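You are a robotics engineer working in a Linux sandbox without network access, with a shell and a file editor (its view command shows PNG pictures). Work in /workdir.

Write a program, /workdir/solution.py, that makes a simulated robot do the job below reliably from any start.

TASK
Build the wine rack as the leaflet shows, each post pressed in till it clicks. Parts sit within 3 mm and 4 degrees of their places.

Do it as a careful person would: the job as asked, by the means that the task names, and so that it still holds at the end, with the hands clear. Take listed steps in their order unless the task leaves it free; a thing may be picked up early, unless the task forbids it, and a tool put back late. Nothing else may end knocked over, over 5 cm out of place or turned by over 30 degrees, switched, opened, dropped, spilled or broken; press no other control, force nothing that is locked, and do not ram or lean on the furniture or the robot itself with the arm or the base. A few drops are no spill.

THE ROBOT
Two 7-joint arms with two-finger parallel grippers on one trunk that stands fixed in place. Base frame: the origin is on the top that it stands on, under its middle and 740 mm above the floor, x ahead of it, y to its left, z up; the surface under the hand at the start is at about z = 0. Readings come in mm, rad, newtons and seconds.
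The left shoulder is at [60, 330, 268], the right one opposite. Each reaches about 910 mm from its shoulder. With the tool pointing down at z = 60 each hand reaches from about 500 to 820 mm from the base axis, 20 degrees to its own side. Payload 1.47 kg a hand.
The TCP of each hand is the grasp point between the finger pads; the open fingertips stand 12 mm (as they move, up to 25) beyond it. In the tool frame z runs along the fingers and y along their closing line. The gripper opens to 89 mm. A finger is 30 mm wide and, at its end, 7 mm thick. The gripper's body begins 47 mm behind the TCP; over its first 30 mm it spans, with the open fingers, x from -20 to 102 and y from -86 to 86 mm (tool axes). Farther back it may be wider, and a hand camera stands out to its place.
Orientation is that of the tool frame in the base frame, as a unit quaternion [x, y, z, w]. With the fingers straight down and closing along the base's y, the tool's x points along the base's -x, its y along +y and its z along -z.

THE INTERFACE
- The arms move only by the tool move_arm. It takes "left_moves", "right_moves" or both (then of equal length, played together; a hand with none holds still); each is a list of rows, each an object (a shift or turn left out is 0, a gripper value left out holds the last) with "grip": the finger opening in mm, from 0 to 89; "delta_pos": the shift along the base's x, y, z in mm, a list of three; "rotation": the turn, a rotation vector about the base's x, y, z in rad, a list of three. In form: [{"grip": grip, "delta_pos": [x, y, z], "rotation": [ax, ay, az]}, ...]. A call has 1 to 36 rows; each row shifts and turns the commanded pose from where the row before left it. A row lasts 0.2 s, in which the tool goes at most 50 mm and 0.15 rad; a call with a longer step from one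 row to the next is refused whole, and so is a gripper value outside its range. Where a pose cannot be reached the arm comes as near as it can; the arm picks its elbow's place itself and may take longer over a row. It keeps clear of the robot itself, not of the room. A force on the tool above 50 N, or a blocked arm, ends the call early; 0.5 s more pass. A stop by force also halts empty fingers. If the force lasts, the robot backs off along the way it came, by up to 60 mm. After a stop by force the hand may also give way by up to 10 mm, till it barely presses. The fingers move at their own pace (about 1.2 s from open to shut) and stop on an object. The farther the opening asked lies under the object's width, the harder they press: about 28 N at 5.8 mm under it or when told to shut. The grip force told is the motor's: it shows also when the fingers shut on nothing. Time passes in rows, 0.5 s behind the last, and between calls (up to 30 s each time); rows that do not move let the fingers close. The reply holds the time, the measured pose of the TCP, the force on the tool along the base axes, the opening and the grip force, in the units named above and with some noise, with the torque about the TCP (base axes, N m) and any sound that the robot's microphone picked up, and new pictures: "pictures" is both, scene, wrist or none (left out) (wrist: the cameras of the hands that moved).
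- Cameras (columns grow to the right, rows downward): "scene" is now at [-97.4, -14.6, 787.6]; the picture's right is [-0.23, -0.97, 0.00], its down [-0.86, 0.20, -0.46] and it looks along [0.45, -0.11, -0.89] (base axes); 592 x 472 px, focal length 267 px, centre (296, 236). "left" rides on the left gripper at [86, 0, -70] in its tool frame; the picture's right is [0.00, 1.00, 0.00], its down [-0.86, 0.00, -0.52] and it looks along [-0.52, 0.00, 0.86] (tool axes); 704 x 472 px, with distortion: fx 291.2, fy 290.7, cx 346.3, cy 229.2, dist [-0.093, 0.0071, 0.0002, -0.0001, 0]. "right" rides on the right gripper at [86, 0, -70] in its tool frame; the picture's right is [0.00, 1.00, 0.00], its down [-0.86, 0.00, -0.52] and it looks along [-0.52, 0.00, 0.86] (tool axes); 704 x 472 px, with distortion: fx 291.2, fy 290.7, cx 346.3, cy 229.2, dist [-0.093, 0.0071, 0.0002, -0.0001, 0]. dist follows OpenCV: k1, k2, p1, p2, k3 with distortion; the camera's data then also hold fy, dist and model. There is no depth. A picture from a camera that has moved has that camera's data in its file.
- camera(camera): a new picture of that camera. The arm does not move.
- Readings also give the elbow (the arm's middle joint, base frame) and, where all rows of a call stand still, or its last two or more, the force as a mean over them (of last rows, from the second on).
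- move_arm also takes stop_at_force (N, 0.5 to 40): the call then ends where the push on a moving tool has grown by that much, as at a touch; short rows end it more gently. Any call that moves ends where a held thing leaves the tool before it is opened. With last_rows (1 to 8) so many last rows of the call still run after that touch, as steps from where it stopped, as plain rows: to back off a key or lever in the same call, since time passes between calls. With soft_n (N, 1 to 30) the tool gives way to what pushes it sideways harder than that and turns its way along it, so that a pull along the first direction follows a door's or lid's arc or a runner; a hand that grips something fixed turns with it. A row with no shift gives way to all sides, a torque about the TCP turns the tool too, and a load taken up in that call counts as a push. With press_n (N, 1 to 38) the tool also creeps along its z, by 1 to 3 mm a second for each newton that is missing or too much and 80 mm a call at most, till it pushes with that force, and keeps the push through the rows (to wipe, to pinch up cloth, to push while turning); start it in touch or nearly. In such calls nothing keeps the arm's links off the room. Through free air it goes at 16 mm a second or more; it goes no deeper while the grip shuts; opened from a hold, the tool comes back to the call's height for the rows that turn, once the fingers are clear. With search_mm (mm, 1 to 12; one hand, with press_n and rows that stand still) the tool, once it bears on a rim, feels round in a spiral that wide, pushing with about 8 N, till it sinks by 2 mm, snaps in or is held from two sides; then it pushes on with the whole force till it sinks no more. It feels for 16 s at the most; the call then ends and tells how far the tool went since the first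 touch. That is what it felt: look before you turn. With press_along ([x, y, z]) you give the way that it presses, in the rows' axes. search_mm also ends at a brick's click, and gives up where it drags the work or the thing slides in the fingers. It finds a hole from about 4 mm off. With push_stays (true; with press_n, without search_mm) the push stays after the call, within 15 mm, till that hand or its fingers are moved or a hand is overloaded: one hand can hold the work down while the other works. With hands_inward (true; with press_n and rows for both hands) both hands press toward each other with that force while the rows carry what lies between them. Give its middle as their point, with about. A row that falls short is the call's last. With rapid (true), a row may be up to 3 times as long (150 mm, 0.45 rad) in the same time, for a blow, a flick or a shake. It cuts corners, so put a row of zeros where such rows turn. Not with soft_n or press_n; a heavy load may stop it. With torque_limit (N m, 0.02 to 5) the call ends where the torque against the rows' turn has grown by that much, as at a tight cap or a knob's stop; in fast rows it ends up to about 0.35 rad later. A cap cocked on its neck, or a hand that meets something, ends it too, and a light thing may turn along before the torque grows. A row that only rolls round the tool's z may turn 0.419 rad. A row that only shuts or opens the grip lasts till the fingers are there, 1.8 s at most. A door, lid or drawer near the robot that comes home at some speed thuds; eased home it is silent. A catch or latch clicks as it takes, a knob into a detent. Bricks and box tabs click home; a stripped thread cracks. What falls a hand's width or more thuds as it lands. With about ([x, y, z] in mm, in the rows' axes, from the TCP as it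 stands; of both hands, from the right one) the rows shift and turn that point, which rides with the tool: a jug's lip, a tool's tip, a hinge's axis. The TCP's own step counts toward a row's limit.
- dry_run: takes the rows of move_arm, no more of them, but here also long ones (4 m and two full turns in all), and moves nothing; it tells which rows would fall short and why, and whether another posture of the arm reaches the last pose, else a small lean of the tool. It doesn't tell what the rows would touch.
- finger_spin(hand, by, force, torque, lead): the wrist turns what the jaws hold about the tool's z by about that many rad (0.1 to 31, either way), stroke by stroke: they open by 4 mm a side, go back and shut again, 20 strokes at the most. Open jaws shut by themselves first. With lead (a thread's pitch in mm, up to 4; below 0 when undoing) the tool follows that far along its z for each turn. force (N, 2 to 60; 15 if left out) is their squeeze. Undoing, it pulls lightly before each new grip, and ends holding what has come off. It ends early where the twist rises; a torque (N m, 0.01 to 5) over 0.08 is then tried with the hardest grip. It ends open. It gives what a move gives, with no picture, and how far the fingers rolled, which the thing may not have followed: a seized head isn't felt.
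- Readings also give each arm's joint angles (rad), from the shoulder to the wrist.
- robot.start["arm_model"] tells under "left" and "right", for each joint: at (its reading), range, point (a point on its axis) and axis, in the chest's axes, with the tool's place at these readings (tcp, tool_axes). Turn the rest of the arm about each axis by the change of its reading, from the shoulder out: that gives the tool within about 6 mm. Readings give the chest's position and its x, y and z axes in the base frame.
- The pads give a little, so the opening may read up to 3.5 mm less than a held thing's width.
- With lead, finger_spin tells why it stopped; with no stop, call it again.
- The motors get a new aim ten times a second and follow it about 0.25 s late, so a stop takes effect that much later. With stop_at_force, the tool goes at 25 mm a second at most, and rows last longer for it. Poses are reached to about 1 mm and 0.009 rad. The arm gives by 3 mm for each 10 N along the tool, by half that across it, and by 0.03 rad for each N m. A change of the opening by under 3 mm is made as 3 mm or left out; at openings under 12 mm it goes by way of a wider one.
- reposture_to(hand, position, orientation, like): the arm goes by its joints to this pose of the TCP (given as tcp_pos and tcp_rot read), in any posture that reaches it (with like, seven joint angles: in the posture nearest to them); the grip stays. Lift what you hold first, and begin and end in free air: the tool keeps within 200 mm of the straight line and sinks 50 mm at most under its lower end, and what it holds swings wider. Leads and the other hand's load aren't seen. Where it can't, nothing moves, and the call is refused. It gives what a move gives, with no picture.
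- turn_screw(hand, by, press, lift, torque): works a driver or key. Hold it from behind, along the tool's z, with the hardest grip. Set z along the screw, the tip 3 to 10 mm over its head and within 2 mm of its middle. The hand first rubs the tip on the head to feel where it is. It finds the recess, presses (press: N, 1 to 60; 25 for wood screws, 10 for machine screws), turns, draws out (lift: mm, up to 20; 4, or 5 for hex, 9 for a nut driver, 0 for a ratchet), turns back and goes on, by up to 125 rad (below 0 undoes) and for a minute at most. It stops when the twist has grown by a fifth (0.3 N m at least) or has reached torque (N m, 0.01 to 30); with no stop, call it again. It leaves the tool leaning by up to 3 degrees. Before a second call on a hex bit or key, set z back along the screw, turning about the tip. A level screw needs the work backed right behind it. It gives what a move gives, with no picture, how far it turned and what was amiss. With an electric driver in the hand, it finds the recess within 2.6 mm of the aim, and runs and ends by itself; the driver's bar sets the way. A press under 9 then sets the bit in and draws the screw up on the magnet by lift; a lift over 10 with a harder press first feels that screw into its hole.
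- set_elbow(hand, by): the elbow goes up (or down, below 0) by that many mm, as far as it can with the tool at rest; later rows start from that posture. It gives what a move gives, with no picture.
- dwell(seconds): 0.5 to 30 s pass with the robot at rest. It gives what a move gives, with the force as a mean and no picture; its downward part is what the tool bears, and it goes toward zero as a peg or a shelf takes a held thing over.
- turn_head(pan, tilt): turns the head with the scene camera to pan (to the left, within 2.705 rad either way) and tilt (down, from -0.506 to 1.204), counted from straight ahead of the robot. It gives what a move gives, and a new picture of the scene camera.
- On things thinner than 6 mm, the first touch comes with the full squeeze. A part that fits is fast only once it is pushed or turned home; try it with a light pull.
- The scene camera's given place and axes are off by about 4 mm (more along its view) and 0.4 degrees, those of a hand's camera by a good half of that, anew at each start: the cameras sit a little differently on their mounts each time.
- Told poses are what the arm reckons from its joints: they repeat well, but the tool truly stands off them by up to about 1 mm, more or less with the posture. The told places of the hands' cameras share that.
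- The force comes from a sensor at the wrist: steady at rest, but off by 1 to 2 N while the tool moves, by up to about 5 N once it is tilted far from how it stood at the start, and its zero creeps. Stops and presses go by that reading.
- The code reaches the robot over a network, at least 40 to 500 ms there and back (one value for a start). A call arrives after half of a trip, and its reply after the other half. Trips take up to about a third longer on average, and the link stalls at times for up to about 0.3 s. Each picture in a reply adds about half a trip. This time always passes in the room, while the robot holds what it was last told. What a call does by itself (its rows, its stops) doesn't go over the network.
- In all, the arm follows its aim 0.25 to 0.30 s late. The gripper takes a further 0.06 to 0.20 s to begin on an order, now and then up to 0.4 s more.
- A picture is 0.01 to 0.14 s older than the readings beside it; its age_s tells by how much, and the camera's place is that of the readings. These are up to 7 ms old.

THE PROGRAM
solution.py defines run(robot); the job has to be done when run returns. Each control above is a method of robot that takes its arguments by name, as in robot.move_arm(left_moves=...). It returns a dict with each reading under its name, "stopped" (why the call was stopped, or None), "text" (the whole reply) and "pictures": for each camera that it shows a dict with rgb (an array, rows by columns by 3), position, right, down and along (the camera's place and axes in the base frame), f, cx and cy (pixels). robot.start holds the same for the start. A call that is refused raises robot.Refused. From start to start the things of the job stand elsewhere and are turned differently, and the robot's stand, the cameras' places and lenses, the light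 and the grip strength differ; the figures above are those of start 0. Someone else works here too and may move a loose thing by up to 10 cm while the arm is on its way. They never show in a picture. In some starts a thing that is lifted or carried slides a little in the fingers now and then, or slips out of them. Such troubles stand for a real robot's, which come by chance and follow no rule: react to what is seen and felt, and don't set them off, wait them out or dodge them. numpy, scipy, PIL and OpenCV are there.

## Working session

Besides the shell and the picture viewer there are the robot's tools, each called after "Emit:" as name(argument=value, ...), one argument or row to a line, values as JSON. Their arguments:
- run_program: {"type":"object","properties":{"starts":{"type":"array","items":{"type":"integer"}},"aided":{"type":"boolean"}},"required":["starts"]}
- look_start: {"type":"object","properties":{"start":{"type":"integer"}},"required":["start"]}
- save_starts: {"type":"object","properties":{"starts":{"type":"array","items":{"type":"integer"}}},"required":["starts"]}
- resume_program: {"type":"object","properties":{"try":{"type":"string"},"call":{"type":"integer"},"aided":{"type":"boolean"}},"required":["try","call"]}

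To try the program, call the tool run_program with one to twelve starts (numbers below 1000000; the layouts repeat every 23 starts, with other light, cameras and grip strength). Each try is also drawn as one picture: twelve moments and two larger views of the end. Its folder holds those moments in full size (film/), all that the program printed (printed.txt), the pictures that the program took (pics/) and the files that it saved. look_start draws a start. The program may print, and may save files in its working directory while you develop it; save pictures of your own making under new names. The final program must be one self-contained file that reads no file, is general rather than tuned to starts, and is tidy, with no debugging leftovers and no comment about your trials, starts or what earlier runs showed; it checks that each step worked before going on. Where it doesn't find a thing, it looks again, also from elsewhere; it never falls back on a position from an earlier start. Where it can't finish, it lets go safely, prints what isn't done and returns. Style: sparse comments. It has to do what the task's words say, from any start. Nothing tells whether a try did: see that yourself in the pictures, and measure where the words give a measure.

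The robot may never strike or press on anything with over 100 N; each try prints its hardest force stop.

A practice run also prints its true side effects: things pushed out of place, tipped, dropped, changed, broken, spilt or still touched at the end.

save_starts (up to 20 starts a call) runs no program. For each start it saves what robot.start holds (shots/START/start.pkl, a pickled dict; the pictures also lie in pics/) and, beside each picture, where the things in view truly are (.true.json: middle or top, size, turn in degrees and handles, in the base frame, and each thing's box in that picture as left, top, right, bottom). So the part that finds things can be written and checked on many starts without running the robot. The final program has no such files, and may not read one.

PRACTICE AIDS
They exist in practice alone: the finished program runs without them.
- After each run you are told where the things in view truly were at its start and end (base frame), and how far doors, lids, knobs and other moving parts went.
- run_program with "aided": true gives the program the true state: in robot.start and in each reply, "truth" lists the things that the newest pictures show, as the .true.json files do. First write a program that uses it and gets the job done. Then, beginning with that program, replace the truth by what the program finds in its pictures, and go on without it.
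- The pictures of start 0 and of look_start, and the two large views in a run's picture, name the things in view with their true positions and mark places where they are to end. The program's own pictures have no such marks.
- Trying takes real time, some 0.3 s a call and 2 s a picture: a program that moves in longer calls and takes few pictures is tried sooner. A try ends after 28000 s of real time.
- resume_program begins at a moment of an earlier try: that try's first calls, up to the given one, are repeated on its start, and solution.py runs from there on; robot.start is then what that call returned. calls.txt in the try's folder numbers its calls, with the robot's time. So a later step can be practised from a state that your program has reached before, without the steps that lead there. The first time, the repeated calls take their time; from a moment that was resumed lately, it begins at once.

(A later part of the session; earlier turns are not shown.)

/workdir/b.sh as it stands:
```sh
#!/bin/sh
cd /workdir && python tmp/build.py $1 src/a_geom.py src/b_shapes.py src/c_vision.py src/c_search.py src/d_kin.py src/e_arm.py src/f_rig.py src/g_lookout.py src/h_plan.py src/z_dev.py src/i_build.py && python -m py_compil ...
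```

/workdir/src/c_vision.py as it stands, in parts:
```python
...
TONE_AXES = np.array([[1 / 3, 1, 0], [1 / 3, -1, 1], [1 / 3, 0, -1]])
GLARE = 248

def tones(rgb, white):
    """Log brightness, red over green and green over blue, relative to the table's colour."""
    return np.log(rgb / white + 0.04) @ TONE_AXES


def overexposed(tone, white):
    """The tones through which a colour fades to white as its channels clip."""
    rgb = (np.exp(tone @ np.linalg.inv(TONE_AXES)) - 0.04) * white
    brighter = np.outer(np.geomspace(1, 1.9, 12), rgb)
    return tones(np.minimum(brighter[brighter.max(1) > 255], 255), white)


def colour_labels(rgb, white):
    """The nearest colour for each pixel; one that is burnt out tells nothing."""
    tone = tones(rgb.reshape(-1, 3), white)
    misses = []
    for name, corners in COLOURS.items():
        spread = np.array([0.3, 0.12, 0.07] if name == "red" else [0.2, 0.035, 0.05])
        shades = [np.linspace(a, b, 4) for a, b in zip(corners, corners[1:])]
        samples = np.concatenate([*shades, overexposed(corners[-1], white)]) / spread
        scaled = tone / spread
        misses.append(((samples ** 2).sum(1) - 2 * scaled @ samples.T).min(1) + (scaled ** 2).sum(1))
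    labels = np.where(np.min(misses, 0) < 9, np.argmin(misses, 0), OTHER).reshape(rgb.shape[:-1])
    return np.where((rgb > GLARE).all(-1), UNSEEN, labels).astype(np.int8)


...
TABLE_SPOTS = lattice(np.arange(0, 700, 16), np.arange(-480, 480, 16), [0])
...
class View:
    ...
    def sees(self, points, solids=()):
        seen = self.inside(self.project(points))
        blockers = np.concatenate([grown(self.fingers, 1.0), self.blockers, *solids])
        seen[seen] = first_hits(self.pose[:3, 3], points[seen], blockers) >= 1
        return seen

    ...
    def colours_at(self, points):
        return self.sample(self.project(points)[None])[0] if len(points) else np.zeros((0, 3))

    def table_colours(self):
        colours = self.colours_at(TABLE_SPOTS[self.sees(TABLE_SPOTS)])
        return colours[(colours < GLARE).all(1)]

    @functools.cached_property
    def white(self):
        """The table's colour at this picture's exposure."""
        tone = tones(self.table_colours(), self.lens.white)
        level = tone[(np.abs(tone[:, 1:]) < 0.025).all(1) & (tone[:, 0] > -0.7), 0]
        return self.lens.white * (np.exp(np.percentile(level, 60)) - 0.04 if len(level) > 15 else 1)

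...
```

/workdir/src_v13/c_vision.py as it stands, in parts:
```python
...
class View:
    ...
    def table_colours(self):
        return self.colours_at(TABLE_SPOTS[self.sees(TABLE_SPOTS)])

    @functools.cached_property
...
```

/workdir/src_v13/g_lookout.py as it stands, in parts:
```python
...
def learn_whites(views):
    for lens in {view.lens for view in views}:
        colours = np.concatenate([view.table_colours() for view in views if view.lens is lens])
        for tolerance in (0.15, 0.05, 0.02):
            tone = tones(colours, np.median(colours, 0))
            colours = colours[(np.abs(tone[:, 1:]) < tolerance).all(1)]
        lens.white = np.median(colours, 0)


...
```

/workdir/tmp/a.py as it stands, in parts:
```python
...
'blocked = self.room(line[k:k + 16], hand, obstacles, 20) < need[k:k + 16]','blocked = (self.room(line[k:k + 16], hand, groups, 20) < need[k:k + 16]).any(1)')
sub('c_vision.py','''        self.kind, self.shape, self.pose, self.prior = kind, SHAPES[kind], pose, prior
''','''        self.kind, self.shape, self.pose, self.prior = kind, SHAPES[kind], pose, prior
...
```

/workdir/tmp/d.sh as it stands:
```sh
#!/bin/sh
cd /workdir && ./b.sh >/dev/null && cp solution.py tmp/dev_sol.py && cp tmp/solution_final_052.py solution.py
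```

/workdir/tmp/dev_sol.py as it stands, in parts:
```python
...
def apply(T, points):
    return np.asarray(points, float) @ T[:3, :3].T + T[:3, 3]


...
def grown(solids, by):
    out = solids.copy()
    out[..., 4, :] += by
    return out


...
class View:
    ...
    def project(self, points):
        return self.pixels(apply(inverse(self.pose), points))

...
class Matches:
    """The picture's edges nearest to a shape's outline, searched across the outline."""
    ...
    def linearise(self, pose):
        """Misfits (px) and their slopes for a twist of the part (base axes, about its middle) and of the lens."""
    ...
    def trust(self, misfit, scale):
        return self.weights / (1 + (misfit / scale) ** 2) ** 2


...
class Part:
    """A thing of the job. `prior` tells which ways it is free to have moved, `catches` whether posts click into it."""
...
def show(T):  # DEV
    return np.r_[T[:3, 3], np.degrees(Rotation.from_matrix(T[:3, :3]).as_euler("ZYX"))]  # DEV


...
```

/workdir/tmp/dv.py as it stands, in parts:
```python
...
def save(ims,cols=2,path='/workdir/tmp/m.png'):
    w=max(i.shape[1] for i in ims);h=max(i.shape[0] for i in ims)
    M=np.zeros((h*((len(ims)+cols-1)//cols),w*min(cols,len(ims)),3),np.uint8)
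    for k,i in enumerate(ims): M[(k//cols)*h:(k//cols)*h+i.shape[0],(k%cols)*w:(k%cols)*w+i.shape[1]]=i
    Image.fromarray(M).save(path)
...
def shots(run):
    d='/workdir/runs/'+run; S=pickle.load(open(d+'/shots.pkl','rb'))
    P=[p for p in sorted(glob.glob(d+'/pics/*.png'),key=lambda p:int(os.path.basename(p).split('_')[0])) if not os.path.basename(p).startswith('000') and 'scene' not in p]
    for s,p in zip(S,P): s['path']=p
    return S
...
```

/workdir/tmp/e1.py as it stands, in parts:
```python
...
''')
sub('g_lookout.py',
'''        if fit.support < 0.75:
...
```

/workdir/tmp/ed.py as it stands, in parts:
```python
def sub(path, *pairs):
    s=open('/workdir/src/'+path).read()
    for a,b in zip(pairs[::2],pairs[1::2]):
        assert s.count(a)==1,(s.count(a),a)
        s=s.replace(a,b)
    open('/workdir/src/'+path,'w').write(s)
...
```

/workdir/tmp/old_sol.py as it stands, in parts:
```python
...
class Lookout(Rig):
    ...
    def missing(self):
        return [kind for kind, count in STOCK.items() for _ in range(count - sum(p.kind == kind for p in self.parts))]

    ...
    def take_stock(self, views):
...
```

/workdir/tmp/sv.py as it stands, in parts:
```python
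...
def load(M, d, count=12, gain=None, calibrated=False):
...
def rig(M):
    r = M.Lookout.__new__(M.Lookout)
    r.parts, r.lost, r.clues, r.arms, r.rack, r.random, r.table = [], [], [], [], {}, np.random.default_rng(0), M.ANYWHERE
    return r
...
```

View /workdir/tmp/m.png

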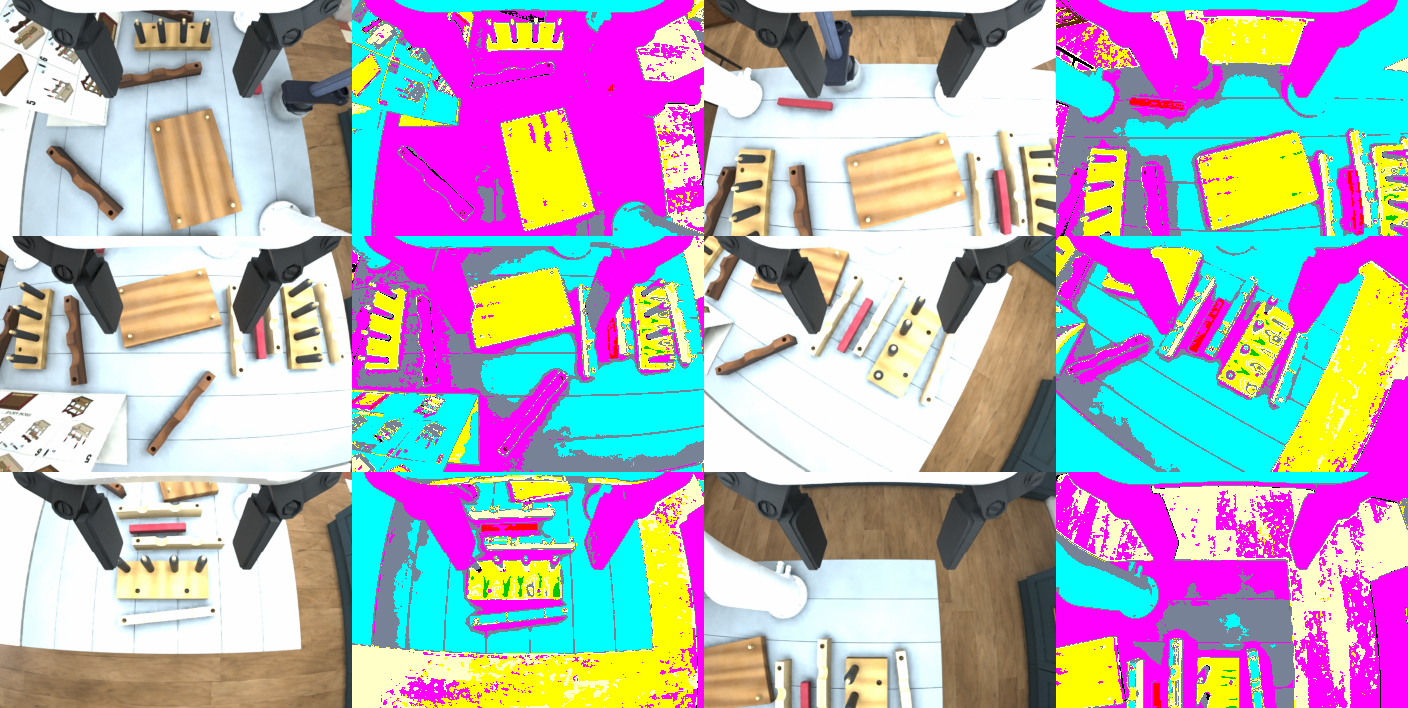

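```bash
cd /workdir/tmp && python - <<'E'
import pickle, glob, numpy as np
W=[]
for f in glob.glob('../runs/0[2345]*/shots.pkl'):
    try: S=pickle.load(open(f,'rb'))
    except Exception: continue
    W+=list({s['hand']:s['white'] for s in S if s.get('white') is not None}.values())
W=np.array(W); print(len(W)); print(np.percentile(np.c_[W.mean(1),np.log(W[:,0]/W[:,1]),np.log(W[:,1]/W[:,2])],[0,2,50,98,100],axis=0).round(2))
from ed import sub
sub('c_vision.py', '''        colours = self.colours_at(TABLE_SPOTS[self.sees(TABLE_SPOTS)])
        return colours[(colours < GLARE).all(1)]
''', '''        return self.colours_at(TABLE_SPOTS[self.sees(TABLE_SPOTS)])
''', '''        tone = tones(self.table_colours(), self.lens.white)
        level = tone[(np.abs(tone[:, 1:]) < 0.025).all(1) & (tone[:, 0] > -0.7), 0]
''', '''        colours = self.table_colours()
        colours[(colours > GLARE).all(1)] = self.lens.white * 280 / self.lens.white.min()
        tone = tones(colours, self.lens.white)
        level = tone[(np.abs(tone[:, 1:]) < 0.025).all(1) & (tone[:, 0] > -0.7), 0]
''')
sub('g_lookout.py', '''        for tolerance in (0.15, 0.05, 0.02):
''', '''        colours = colours[(colours.max(1) < GLARE) & (colours.min(1) > 0.65 * colours.max(1))]
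        for tolerance in (0.15, 0.05, 0.02):
''')
E
./d.sh; python sv.py
```

```text
157
[[ 1.2430e+02 -1.4000e-01 -9.0000e-02]
 [ 1.2683e+02 -1.3000e-01 -8.0000e-02]
 [ 1.5351e+02 -3.0000e-02  2.0000e-02]
 [ 1.8507e+02  4.0000e-02  9.0000e-02]
 [ 2.1613e+02  7.0000e-02  1.2000e-01]]
   leaflet [ 541.71 -139.03    0.     -0.92    0.      0.  ] 0.58
   leaflet [ 534.71 -138.91    0.     -0.92   28.65    0.  ] 0.0
   leaflet [ 531.88 -149.45    0.09    0.18   28.92   -0.13] 0.75
[ -45. -445.  785.  755.] [array([204., 227., 241.]), array([280., 310., 330.]), array([280., 310., 330.]), array([280., 310., 330.]), array([280., 310., 330.]), array([206., 228., 242.])]
base [289.89 167.83  17.98 103.61   0.01  -0.  ] 0.87 False
holder [ 343.23 -214.89    8.99 -179.99   -0.     -0.  ] 0.85 False
post [ 440.51 -214.64   51.   -147.74    0.      0.  ] 0.85 False
post [ 375.72 -214.45   50.99 -147.67    0.      0.  ] 0.86 False
post [ 310.7  -214.36   51.   -155.91    0.      0.  ] 0.82 False
post [ 245.77 -214.55   51.   -165.18   -0.      0.  ] 0.82 False
neck rail [297.79 459.68  17.99   0.89  -0.    -0.  ] 0.68 False
bottle rail [ 391.02 -360.5    17.99  157.39   -0.      0.  ] 0.87 False
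bottle rail [382.97 -88.04  17.98  10.61   0.     0.  ] 0.84 False
bottle rail [572.42 206.86  18.03 141.79  -0.    -0.  ] 0.83 False
top bar [357.75 416.93  16.38   1.9   -0.23   0.18] 0.83 False
top bar [  91.9  -106.62   15.1    83.47   -0.55    2.36] 0.7 False
neck rail [355.37 354.18  17.99   1.78  -0.    -0.  ] 0.62 True
neck rail [355.69 347.07  10.99   2.    -0.    90.  ] 0.35 True
['holder', 'neck rail', 'neck rail', 'post', 'post', 'post', 'post']
```

View /workdir/tmp/m.png

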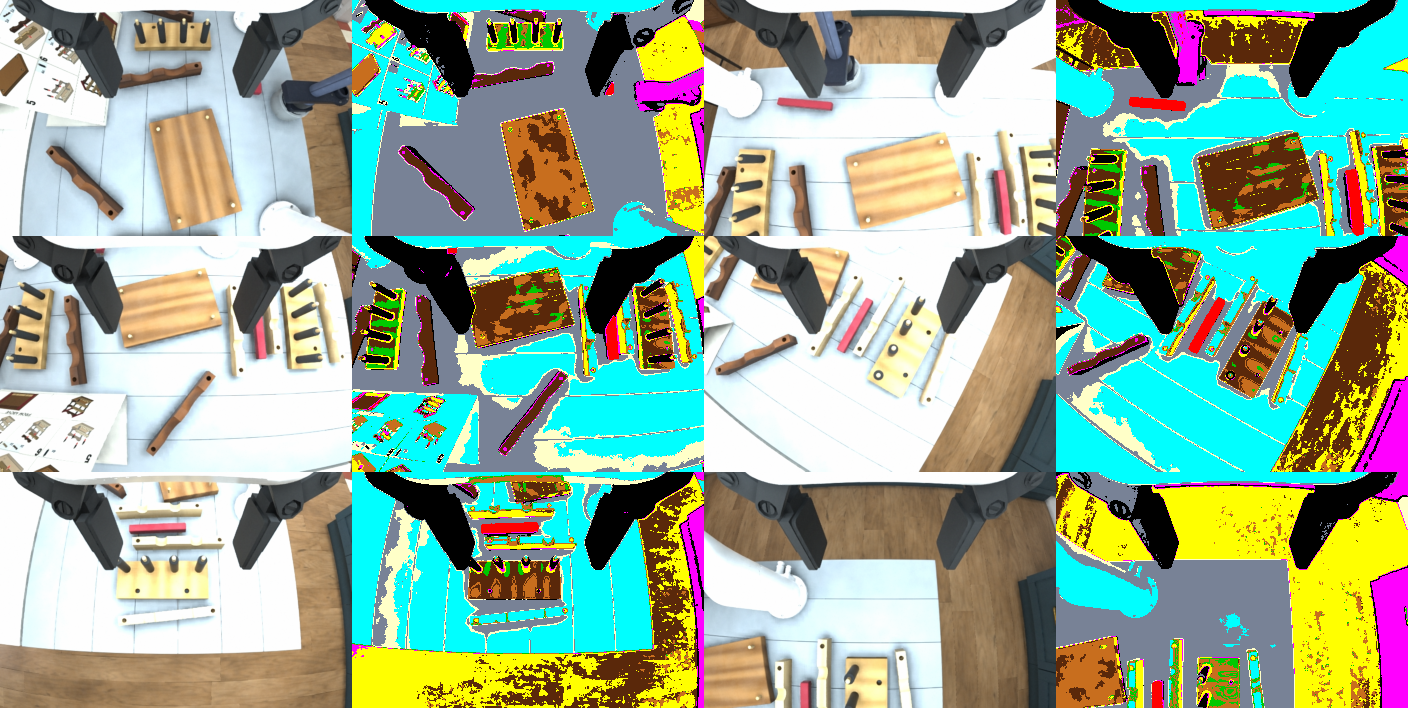

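```bash
cd /workdir/tmp && python - <<'E'
from ed import sub
sub('c_vision.py', '''def overexposed(tone, white):
    """The tones through which a colour fades to white as its channels clip."""
    rgb = (np.exp(tone @ np.linalg.inv(TONE_AXES)) - 0.04) * white
    brighter = np.outer(np.geomspace(1, 1.9, 12), rgb)
    return tones(np.minimum(brighter[brighter.max(1) > 255], 255), white)
''', '''def clipped(tone, white):
    """What becomes of these tones in a picture whose channels end at 255."""
    return tones(np.minimum((np.exp(tone @ np.linalg.inv(TONE_AXES)) - 0.04) * white, 255), white)
''', '''        shades = [np.linspace(a, b, 4) for a, b in zip(corners, corners[1:])]
        samples = np.concatenate([*shades, overexposed(corners[-1], white)]) / spread
''', '''        samples = clipped(np.concatenate([np.linspace(a, b, 4) for a, b in zip(corners, corners[1:])]), white) / spread
''', 'GLARE = 248', 'GLARE = 244')
E
./d.sh; python sv.py; grep identify trace.txt | head -12 | cut -c1-220
```

```text
   leaflet [ 542.99 -164.13    0.     -0.54    0.      0.  ] 0.57
   leaflet [ 535.99 -164.07    0.     -0.54   28.65   -0.  ] 0.0
   leaflet [ 532.2  -162.42    0.05    0.34   28.62    0.05] 0.48
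[ -45. -445.  785.  755.] [array([204., 227., 241.]), array([280., 311., 330.]), array([280., 311., 330.]), array([280., 311., 330.]), array([280., 311., 330.]), array([206., 229., 242.])]
base [289.81 167.82  17.98 103.64   0.    -0.  ] 0.86 False
holder [ 343.29 -214.89    8.99 -179.97   -0.     -0.  ] 0.85 False
post [ 440.57 -214.63   50.99 -151.4     0.      0.  ] 0.84 False
post [ 375.82 -214.46   50.99 -162.      0.      0.  ] 0.86 False
post [ 310.77 -214.38   51.   -164.74    0.      0.  ] 0.82 False
post [ 245.81 -214.58   51.    156.51    0.      0.  ] 0.81 False
holder [341.5  536.     9.01   0.2   -0.    -0.  ] 0.71 False
post [244.04 535.01  51.     2.71   0.     0.  ] 0.85 False
post [309.1  535.2   51.     1.74   0.     0.  ] 0.91 False
post [374.02 535.29  51.01  -2.2    0.     0.  ] 0.9 False
post [438.93 535.47  51.    38.08  -0.     0.  ] 0.9 False
neck rail [297.67 459.64  17.99   0.91  -0.    -0.  ] 0.68 False
neck rail [355.73 354.1   17.99   1.7    0.     0.  ] 0.71 False
bottle rail [ 391.07 -360.51   17.99  157.39   -0.      0.  ] 0.86 False
bottle rail [383.03 -88.    17.98  10.61   0.     0.  ] 0.84 False
bottle rail [572.44 206.92  18.03 141.83  -0.    -0.  ] 0.83 False
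top bar [357.76 416.94  16.22   1.89  -0.21   0.27] 0.83 False
top bar [  91.94 -106.62   15.15   83.52   -0.52    2.36] 0.71 False
neck rail [355.52 362.68  18.    -3.17   0.   180.  ] 0.29 True
['neck rail']
   identify base [292.37 169.52  15.   103.41   0.     0.  ] [292.93 165.93  18.   103.59  -0.     0.  ] [0.45] [0.49] 5 0.88
   identify holder [ 345.04 -241.42   15.     -0.09    0.      0.  ] [ 344.35 -212.83    9.   -179.95   -0.      0.  ] [0.4  0.52] [0.42 0.52] 5 0.67
   identify holder [324.64 566.07  15.     1.95   0.     0.  ] [346.2  536.59   9.     0.35   0.     0.  ] [0.39 0.44] [0.67 0.52] 5 0.39
   identify neck rail [300.75 454.58  15.     2.23   0.     0.  ] [302.16 459.15  18.01   1.66   0.    -0.  ] [0.44 0.43 0.3  0.28] [0.33 0.44 0.45] 5 0.94
   identify neck rail [359.27 346.78  15.    -0.82   0.     0.  ] [359.76 353.9   18.01   1.9    0.    -0.  ] [0.32 0.33 0.31 0.33] [0.5  0.46 0.34] 5 0.99
   identify neck rail [357.38 365.23  15.     0.07   0.     0.  ] [361.8  365.96  18.    -2.14  -0.   180.  ] [0.22 0.2  0.17 0.17] [0.18 0.26 0.23] 4 0.55
   identify bottle rail [ 391.7  -360.3    15.    158.13    0.      0.  ] [ 390.43 -358.35   17.96  157.52    0.      0.  ] [0.65 0.47 0.29 0.29] [0.29 0.47 0.65] 5 0.95
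   identify bottle rail [383.83 -87.23  15.    10.82   0.     0.  ] [383.23 -85.98  17.99  10.51  -0.     0.  ] [0.56 0.48 0.32 0.39] [0.4  0.48 0.56] 5 0.9
   identify bottle rail [575.65 208.41  15.   142.84   0.     0.  ] [577.59 205.24  18.   142.09   0.     0.  ] [0.5  0.44 0.29 0.36] [0.38 0.46 0.51] 5 0.73
   identify top bar [362.86 416.33  25.     2.79   0.     0.  ] [362.07 416.73  17.14   3.47   1.96   0.6 ] [0.61 0.44 0.35 0.37] [0.42 0.44 0.61] 5 0.98
   identify top bar [  94.66 -106.21   25.     83.98    0.      0.  ] [  98.88 -107.07   20.04   84.39    0.59   -1.03] [0.5  0.37 0.34 0.39] [0.41 0.4  0.5 ] 3 0.99
   identify base [292.37 169.52  15.   103.41   0.     0.  ] [289.88 167.83  17.99 103.64   0.     0.  ] [0.86] [0.86] 5 0.88
```

View /workdir/tmp/m.png

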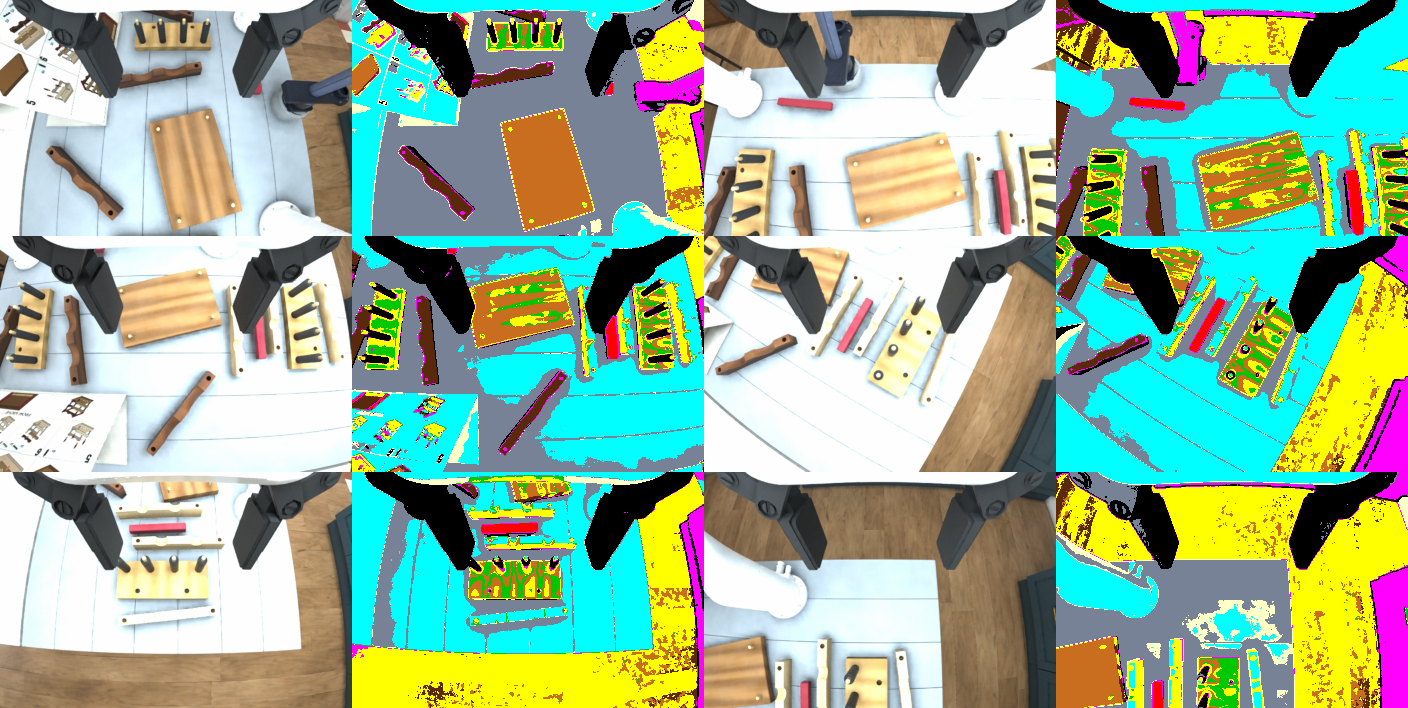

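```bash
cd /workdir/tmp && cat > sv2.py <<'E'
from sv import *
import warnings; warnings.simplefilter('ignore')
import old_sol, dev_sol
from multiprocessing import Pool
def one(d):
    out = []
    for M in (old_sol, dev_sol):
        V = load(M, d)
        if len(V) < 10: return None
        r = rig(M); r.take_stock(V); out.append(r)
    a, b = out
    gap = max(min([np.linalg.norm(p.position - q.position) for q in a.parts if q.kind == p.kind] or [0]) for p in b.parts)
    lf = np.abs(a.scenery[0, 0] - b.scenery[0, 0]).max()
    print(os.path.basename(d), a.missing(), b.missing(), 'gap %.1f' % gap, 'leaflet %.1f' % lf, 'table', np.abs(a.table - b.table).max(), 'min score %.2f %.2f' % tuple(min(p.score for p in r.parts) for r in out), flush=True)
ds = {d.split('start')[1]: d for d in sorted(glob.glob('../runs/03[3-9]*') + glob.glob('../runs/04[49]*') + glob.glob('../runs/051*')) if os.path.exists(d + '/shots.pkl')}
with Pool(2) as P: P.map(one, list(ds.values())[-50:], 1)
E
(python sv2.py > sv2.txt 2>&1 &); cd .. && ./b.sh
```

```text
2304 solution.py
```

Emit:
run_program(
  starts=[293],
)

```text
start 293: the program ran to its end; ended at 2282 s after 1167 calls; force stops 0; side effects: none; picture: runs/054_start293/film.png
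truly, at the start (base frame, mm): wine rack base middle [290.0, 167.0, 18.0], turned -76.0 degrees; neck rail middle [356.0, 354.0, 18.0], turned 2.0 degrees; bottle rail middle [572.0, 206.0, 18.0], turned 142.0 degrees; neck rail middle [299.0, 459.0, 18.0], turned 1.0 degrees; bottle rail middle [382.0, -89.0, 18.0], turned 11.0 degrees; neck rail middle [324.0, 660.0, 18.0], turned 6.0 degrees; bottle rail middle [390.0, -361.0, 18.0], turned -23.0 degrees; top bar middle [358.0, 416.0, 16.0], turned 92.0 degrees; top bar middle [92.0, -107.0, 16.0], turned 174.0 degrees; rack post middle [245.0, 535.0, 51.0], turned -90.0 degrees; rack post middle [310.0, 535.0, 51.0], turned -90.0 degrees; rack post middle [245.0, -215.0, 51.0], turned -90.0 degrees; rack post middle [310.0, -215.0, 51.0], turned -90.0 degrees; rack post middle [375.0, 535.0, 51.0], turned -90.0 degrees; rack post middle [440.0, 535.0, 51.0], turned -90.0 degrees; rack post middle [375.0, -215.0, 51.0], turned -90.0 degrees
truly, at the end (base frame, mm): wine rack base middle [282.0, 172.0, 18.0], turned -81.0 degrees; neck rail middle [346.0, 182.0, 40.0], turned -81.0 degrees; bottle rail middle [218.0, 162.0, 142.0], turned 99.0 degrees; neck rail middle [346.0, 182.0, 142.0], turned -81.0 degrees; bottle rail middle [218.0, 162.0, 40.0], turned 99.0 degrees; neck rail middle [346.0, 183.0, 244.0], turned -81.0 degrees; bottle rail middle [390.0, -361.0, 18.0], turned -23.0 degrees; top bar middle [358.0, 416.0, 16.0], turned 92.0 degrees; top bar middle [92.0, -107.0, 16.0], turned 174.0 degrees; rack post middle [235.0, 53.0, 91.0], turned 157.0 degrees; rack post middle [329.0, 291.0, 91.0], turned -148.0 degrees; rack post middle [200.0, 270.0, 193.0], turned -100.0 degrees; rack post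 middle [329.0, 291.0, 193.0], turned -19.0 degrees; rack post middle [364.0, 74.0, 91.0], turned 157.0 degrees; rack post middle [200.0, 271.0, 91.0], turned -155.0 degrees; rack post middle [235.0, 53.0, 193.0], turned -109.0 degrees
Setback: a neck rail is not where it was.
Setback: the neck rail doesn't sit.
Setback: a neck rail is not where it was.
Setback: the rack is not where it was.
Setback: the rack is not where it was.
Setback: the rack is not where it was.
Setback: the rack is not where it was.
Setback: the bottle rail doesn't sit.
Setback: the neck rail doesn't sit.
Setback: no neck rail can be reached.
Setback: no neck rail can be reached.
Setback: no neck rail can be reached.
Setback: no neck rail can be reached.
Setback: no neck rail can be reached.
Setback: no neck rail can be reached.
Setback: no neck rail can be reached.
Setback: no neck rail can be reached.
Setback: no neck rail can be reached.
Setback: no neck rail can be reached.
Setback: no neck rail can be reached.
Not done, as no neck rail can be reached. Still to be put in: 1 x neck rail, 1 x bottle rail, 2 x top bar
```

```bash
cd /workdir && cp tmp/solution_final_052.py solution.py; cat tmp/sv2.txt | cut -c1-130; grep -v "^   #\|identify\| red \|confirm post" runs/054_start293/trace.txt | awk '/STEP 1 /{f=1} f' | grep "STEP\|SETBACK\|sits\|  rack\|pick\|TURNED\|in hand" | cut -c1-135 | awk '/STEP/{n++} n<=4' | head -60
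```

```text
034_start189 [] [] gap 0.1 leaflet 0.0 table 0.0 min score 0.80 0.80
034_start190 [] [] gap 0.0 leaflet 0.0 table 0.0 min score 0.73 0.73
034_start191 [] [] gap 0.1 leaflet 0.0 table 0.0 min score 0.75 0.75
037_start192 [] [] gap 0.0 leaflet 0.0 table 0.0 min score 0.79 0.79
034_start193 [] [] gap 0.1 leaflet 0.0 table 0.0 min score 0.79 0.79
034_start194 [] [] gap 0.0 leaflet 0.0 table 10.0 min score 0.83 0.83
034_start195 [] [] gap 0.0 leaflet 0.0 table 0.0 min score 0.73 0.73
034_start196 [] [] gap 0.1 leaflet 0.0 table 0.0 min score 0.79 0.79
034_start198 [] [] gap 0.0 leaflet 0.0 table 0.0 min score 0.84 0.84
034_start197 [] [] gap 0.0 leaflet 0.0 table 75.0 min score 0.75 0.75
035_start199 [] [] gap 0.0 leaflet 0.0 table 0.0 min score 0.76 0.76
035_start200 [] [] gap 0.0 leaflet 0.0 table 5.0 min score 0.72 0.72
035_start201 [] [] gap 0.1 leaflet 0.0 table 0.0 min score 0.73 0.73
037_start202 [] [] gap 0.0 leaflet 0.0 table 0.0 min score 0.73 0.73
035_start203 [] [] gap 0.0 leaflet 0.0 table 0.0 min score 0.75 0.75
035_start204 [] [] gap 0.0 leaflet 0.0 table 0.0 min score 0.74 0.74
035_start205 [] [] gap 0.0 leaflet 0.0 table 0.0 min score 0.81 0.81
035_start206 [] [] gap 0.0 leaflet 0.0 table 160.0 min score 0.79 0.79
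035_start207 [] [] gap 0.1 leaflet 0.0 table 0.0 min score 0.77 0.77
035_start208 [] [] gap 0.0 leaflet 0.0 table 0.0 min score 0.73 0.73
035_start209 [] [] gap 0.3 leaflet 0.0 table 0.0 min score 0.82 0.82
035_start210 [] [] gap 0.0 leaflet 0.0 table 0.0 min score 0.73 0.73
037_start156 [] [] gap 0.0 leaflet 0.0 table 0.0 min score 0.76 0.76
037_start211 [] [] gap 0.1 leaflet 0.0 table 155.0 min score 0.76 0.71
037_start212 [] [] gap 0.0 leaflet 0.0 table 0.0 min score 0.78 0.78
037_start213 [] [] gap 0.0 leaflet 0.0 table 0.0 min score 0.78 0.79
037_start214 [] [] gap 0.0 leaflet 0.0 table 0.0 min score 0.74 0.74
037_start215 [] [] gap 0.0 leaflet 363.9 table 20.0 min score 0.72 0.72
037_start216 [] [] gap 0.0 leaflet 0.0 table 0.0 min score 0.78 0.78
037_start217 [] [] gap 0.1 leaflet 0.0 table 0.0 min score 0.72 0.72
037_start218 [] [] gap 0.1 leaflet 0.0 table 0.0 min score 0.76 0.76
037_start219 [] [] gap 0.0 leaflet 0.0 table 0.0 min score 0.82 0.82
044_start232 [] [] gap 0.1 leaflet 314.4 table 180.0 min score 0.78 0.78
044_start233 [] [] gap 0.0 leaflet 0.0 table 0.0 min score 0.72 0.72
039_start234 [] [] gap 0.0 leaflet 0.0 table 0.0 min score 0.85 0.85
039_start236 [] [] gap 0.0 leaflet 0.0 table 0.0 min score 0.75 0.75
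039_start237 [] [] gap 0.0 leaflet 0.0 table 0.0 min score 0.76 0.76
039_start238 [] [] gap 0.0 leaflet 0.0 table 0.0 min score 0.74 0.74
044_start239 [] [] gap 0.1 leaflet 0.0 table 0.0 min score 0.81 0.81
039_start240 [] [] gap 0.0 leaflet 0.0 table 0.0 min score 0.78 0.78
044_start230 [] [] gap 0.0 leaflet 0.0 table 0.0 min score 0.82 0.82
044_start231 [] [] gap 0.0 leaflet 0.0 table 0.0 min score 0.72 0.72
044_start235 [] [] gap 0.0 leaflet 0.0 table 0.0 min score 0.73 0.73
044_start243 [] [] gap 0.0 leaflet 0.0 table 0.0 min score 0.77 0.77
044_start245 [] [] gap 0.1 leaflet 0.0 table 0.0 min score 0.78 0.79
049_start288 [] [] gap 0.0 leaflet 0.0 table 0.0 min score 0.84 0.84
051_start289 [] [] gap 0.0 leaflet 0.0 table 0.0 min score 0.80 0.80
051_start290 [] [] gap 0.0 leaflet 0.0 table 0.0 min score 0.80 0.80
051_start291 [] ['top bar'] gap 0.1 leaflet 0.1 table 0.0 min score 0.73 0.78
051_start292 [] [] gap 0.0 leaflet 0.0 table 0.0 min score 0.75 0.75
STEP 1 neck rail call 52
  pick left [355.79 354.04  17.99   1.78  -0.     0.  ] grasp [-25.   0.  13.   0.  -0.   0.] 44.0 1.3
SETBACK a neck rail is not where it was
    rack [-0.09  0.32  0.61] 0.0 0.77 479.0
    rack [ 0.46  0.04 -0.93] -0.09 0.84 777.5
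STEP 1 neck rail call 122
  pick left [356.26 354.49  17.99   1.74  -0.     0.  ] grasp [ 0.  0. 20.  0. -0.  0.] 44.0 2.2
    in hand [-0.11 -0.14 -0.   -0.01  0.03 -0.  ] 0.45 [ 0.09 -0.13 -0.32 -0.11  0.24 -0.05] 0.46 80.0
    in hand [-0.02 -0.17 -0.14 -0.01  0.03 -0.  ] 0.72 [ 0.17 -0.14 -0.61 -0.03  0.21 -0.05] 0.76 80.0
    rack [-0.1   0.4   0.05] -0.22 0.86 77.0
    in hand [-0.03 -0.17 -0.18  0.    0.01 -0.01] 0.78 [ 0.16 -0.14 -0.59 -0.03  0.18 -0.04] 0.82 80.0
    rack [-0.06 -0.12  0.58] 0.08 0.81 69.5
    rack [-0.8  -2.68 -0.07] -1.66 0.66 69.0
    sits [ 0.01  0.23  3.02 -0.1   1.83 -0.22] 0.49 0.43 151.0
    rack [-1.17  7.38  0.15] -0.01 0.79 572.5
    sits [ 0.3   0.51  1.87 -0.01  0.15 -0.35] 0.64 0.61 1149.5
SETBACK the neck rail doesn't sit
    rack [-0.15  0.34 -0.56] 0.15 0.63 756.0
STEP 1 neck rail call 166
  pick left [ 354.08  185.67   53.71  103.6     6.94 -178.66] grasp [ 25.  -0. -13.   0.   0. 180.] 44.0 0.54
SETBACK a neck rail is not where it was
    rack [-0.36 -0.22 -0.52] -0.12 0.62 735.0
STEP 1 neck rail call 181
```

```bash
cd /workdir && grep -v "identify\| red " runs/054_start293/trace.txt | grep -B7 "SETBACK" | cut -c1-150 | head -82
```

```text
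   #54 t=115/122 left rep dq 0.00  -> [380.5, 354.6, 140.9] F[0.4, 0.1, 0.0] w44.0 
   #55 t=116/123 left 1 rows [0.1 0.1 0. ]   -> [380.5, 354.9, 140.4] F[0.2, 0.1, -0.2] w44.0 
    confirm neck rail [297.08 459.77  17.99   1.    -0.    -0.  ] [-0.84 -0.06 -0.  ] 0.7 0.7 158.5
    confirm neck rail [355.26 354.17  17.99   1.66  -0.     0.  ] [-0.53  0.14  0.  ] 0.62 0.62 161.0
    confirm top bar [356.05 416.96  16.17   1.94  -0.18   0.36] [-1.62  0.08 -0.06] 0.79 0.79 95.0
   #57 t=117/125 left 3 rows [ -0.5   0.1 -71.4]   -> [380.3, 354.7, 69.5] F[0.3, -0.1, 0.1] w44.0 
    confirm neck rail [297.27 459.35  17.99   1.18  -0.    -0.  ] [ 0.19 -0.42  0.  ] 0.7 0.4 143.0
SETBACK a neck rail is not where it was
--
   #147 t=300/340 left 1 rows [0 0 0] 89.0  -> [346.7, 189.0, 138.9] F[0.3, 0.2, -0.1] w88.9 
   #148 t=302/342 left rep dq 0.01  -> [308.8, 160.4, 279.4] F[0.7, 0.6, -0.2] w88.9 
   #150 t=304/344 left rep dq 0.01  -> [336.0, 140.5, 392.0] F[0.3, 0.2, -0.1] w88.9 
   #152 t=307/347 left rep dq 0.04  -> [390.5, 162.5, 391.6] F[0.3, 0.3, -0.1] w88.9 
   #154 t=309/350 left rep dq 0.03  -> [371.2, 222.6, 278.8] F[0.3, 0.2, 0.1] w88.9 
    rack [-1.17  7.38  0.15] -0.01 0.79 572.5
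    sits [ 0.3   0.51  1.87 -0.01  0.15 -0.35] 0.64 0.61 1149.5
SETBACK the neck rail doesn't sit
--
    confirm top bar [357.97 417.99  16.98   1.99   0.05   2.27] [ 9.   -0.68  4.77] 0.83 0.83 418.0
STEP 1 neck rail call 166
  pick left [ 354.08  185.67   53.71  103.6     6.94 -178.66] grasp [ 25.  -0. -13.   0.   0. 180.] 44.0 0.54
   #167 t=336/382 left 1 rows [0 0 0] 44.0  -> [369.9, 230.1, 279.0] F[0.4, 0.1, 0.1] w44.0 
   #168 t=338/383 left rep dq 0.04  -> [362.0, 163.9, 179.3] F[0.4, 0.1, 0.0] w44.0 
   #169 t=338/384 left 1 rows [ 0.1 -0.1  0.1]   -> [362.3, 164.1, 179.6] F[0.3, 0.2, 0.0] w44.0 
    confirm neck rail [ 352.57  186.12   53.7   105.17    6.71 -178.7 ] [-1.51  0.45 -0.01] 0.24 0.24 105.0
SETBACK a neck rail is not where it was
--
    in hand [-0.09 -0.04  0.01  0.03  0.03  0.01] 0.87 [-0.07 -0.04  0.    0.04  0.16  0.06] 0.87 80.0
    rack [-0.47 -0.07  0.16] 0.11 0.53 464.0
    bearer 4 [0. 0. 0.] 0.0 0
    bearer 6 [0. 0. 0.] 0.0 0
   #327 t=566/714 left 2 rows [ -0.4  -0.2 -36.7]   -> [222.2, 155.5, 178.7] F[0.3, 0.3, -0.8] w22.0 
    in hand [-0.08 -0.04  0.    0.03  0.04  0.01] 0.91 [-0.07 -0.03  0.    0.04  0.19  0.07] 0.92 80.0
    rack [-0.12 -0.16 -0.01] -0.05 0.46 373.0
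SETBACK the rack is not where it was
--
    in hand [-0.1  -0.06  0.02  0.    0.03  0.02] 0.88 [-0.09 -0.04  0.01 -0.01  0.14  0.1 ] 0.89 80.0
    rack [0.21 1.67 1.05] 0.27 0.52 469.0
    bearer 4 [0. 0. 0.] 0.0 0
    bearer 6 [0. 0. 0.] 0.0 0
   #349 t=603/771 left 2 rows [  0.1   1.3 -36.1]   -> [221.3, 156.3, 177.9] F[0.5, 0.5, -0.8] w22.0 
    in hand [-0.09 -0.06  0.01  0.01  0.04  0.02] 0.92 [-0.08 -0.04  0.    0.    0.16  0.11] 0.92 80.0
    rack [-0.23 -0.39  0.29] -0.04 0.47 371.0
SETBACK the rack is not where it was
--
    SLID
    rack [0.42 1.18 1.2 ] 0.33 0.53 471.0
    bearer 4 [0. 0. 0.] 0.0 0
    bearer 6 [0. 0. 0.] 0.0 0
   #371 t=640/823 left 2 rows [  0.4   1.  -31.4]   -> [222.2, 155.1, 183.0] F[0.2, 0.3, -1.2] w22.0 
    in hand [-0.    0.02 -0.02 -0.01  0.    0.01] 0.86 [ 0.    0.04 -0.05 -0.02 -0.03  0.05] 0.87 86.0
    rack [-0.18 -0.16 -0.03] -0.11 0.46 380.5
SETBACK the rack is not where it was
--
    in hand [-0.06 -0.01 -0.05 -0.    0.03  0.01] 0.9 [ 0.1   0.   -0.2  -0.    0.15  0.12] 0.92 74.0
    rack [ 0.03 -1.23 -0.5 ] -0.05 0.56 423.0
    bearer 4 [0. 0. 0.] 0.0 0
    bearer 6 [0. 0. 0.] 0.0 0
   #404 t=685/881 left 2 rows [  0.   -1.1 -37.5]   -> [226.5, 129.7, 179.5] F[0.4, 0.8, -1.1] w22.0 
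    in hand [-0.05 -0.02 -0.04 -0.    0.03  0.01] 0.88 [ 0.12 -0.01 -0.21 -0.    0.15  0.09] 0.89 74.0
    rack [-2.38  0.48  1.43] 0.38 0.5 356.5
SETBACK the rack is not where it was
--
   #436 t=747/997 left rep dq 0.02  -> [199.4, 130.2, 324.7] F[0.4, 0.2, -0.7] w88.9 
   #437 t=751/1000 left rep dq 0.00  -> [180.1, 145.3, 391.9] F[0.5, 0.2, -0.6] w88.9 
   #439 t=752/1002 left rep dq 0.01  -> [202.5, 122.3, 391.8] F[-0.1, 0.4, -0.5] w88.9 
   #441 t=755/1004 left rep dq 0.04  -> [256.8, 145.0, 392.1] F[0.0, 0.8, -0.4] w88.9 
   #443 t=758/1007 left rep dq 0.04  -> [234.8, 198.7, 392.0] F[0.5, 0.5, -0.6] w88.9 
    rack [0.36 1.12 0.15] -0.14 0.69 2950.0
    sits [-0.07  1.7   2.83  0.46 -0.27 -2.26] 0.51 0.45 1166.0
SETBACK the bottle rail doesn't sit
--
   #590 t=967/1281 left 1 rows [0 0 0] 89.0  -> [345.2, 184.5, 347.2] F[0.3, 0.5, -0.2] w88.9 
   #591 t=969/1283 left rep dq 0.03  -> [308.4, 168.6, 391.9] F[0.4, 0.0, 0.0] w88.9 
   #593 t=971/1286 left rep dq 0.00  -> [330.3, 146.4, 392.2] F[0.1, 0.5, -0.2] w88.9 
   #595 t=974/1288 left rep dq 0.02  -> [385.0, 168.8, 392.6] F[0.1, 0.7, -0.2] w88.9 
   #597 t=976/1291 left rep dq 0.00  -> [362.9, 222.9, 392.9] F[0.2, 0.6, 0.2] w88.9 
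    rack [ 0.32 -0.74  0.58] -0.13 0.74 4610.0
    sits [-0.03  0.39  0.54  0.29  0.05 -0.6 ] 0.62 0.61 1148.0
SETBACK the neck rail doesn't sit
--
   #652 t=1103/1434 right rep dq 0.08  -> [-0.3, -558.1, 387.6] F[-0.3, -0.2, -0.3] w88.9 
```

```bash
cd /workdir/tmp && cat > sv3.py <<'E'
from sv import *
import dev_sol as M, cv2
d = '../runs/054_start293'
S = pickle.load(open(d + '/shots.pkl', 'rb')); V = load(M, d, 999)
print([(s['hand'], M.show(s['error'])) for s in (S[-1], [s for s in S if s['hand'] != S[-1]['hand']][-1])])
tiles = []
for n in (58, 151, 328, 594):
    k = min(range(len(S)), key=lambda k: abs(S[k]['n'] - n)); s, v = S[k], V[k]
    v.lens.error, v.lens.white = s['error'], s['white']
    im = cv2.resize(v.image.astype(np.uint8), None, fx=2, fy=2)
    parts = [M.Part(kd, p) for kd, p, _ in s['parts']]
    for p in parts:
        m = M.Matches(v, p.shape, p.pose, np.concatenate([M.grown(q.solids, -.5) for q in parts if q is not p]), 1.0)
        if not len(m.points): continue
        t = m.trust(m.linearise(p.pose)[0], 1.8) / m.expected
        for px, tt, w in zip(v.project(M.apply(p.pose, m.points)), t, m.weights / m.expected):
            cv2.circle(im, tuple((px * 2 + 1).astype(int)), 2, (0, 200, 0) if tt > .5 else (255, 0, 0) if w > .5 else (0, 0, 255), -1)
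    tiles.append(im[::-1, ::-1][130:830, 280:1130])
Image.fromarray(np.vstack([np.hstack(tiles[:2]), np.hstack(tiles[2:])])).save('m.png')
E
python sv3.py; grep -v "identify\| red " ../runs/054_start293/trace.txt | sed -n '/#138 /,/#147 /p' | cut -c1-170
```

```text
[('right', array([ 1.65, -1.39, -1.52,  0.2 ,  0.04, -0.05])), ('left', array([-0.98,  3.6 ,  4.55,  0.16, -0.18, -0.13]))]
```

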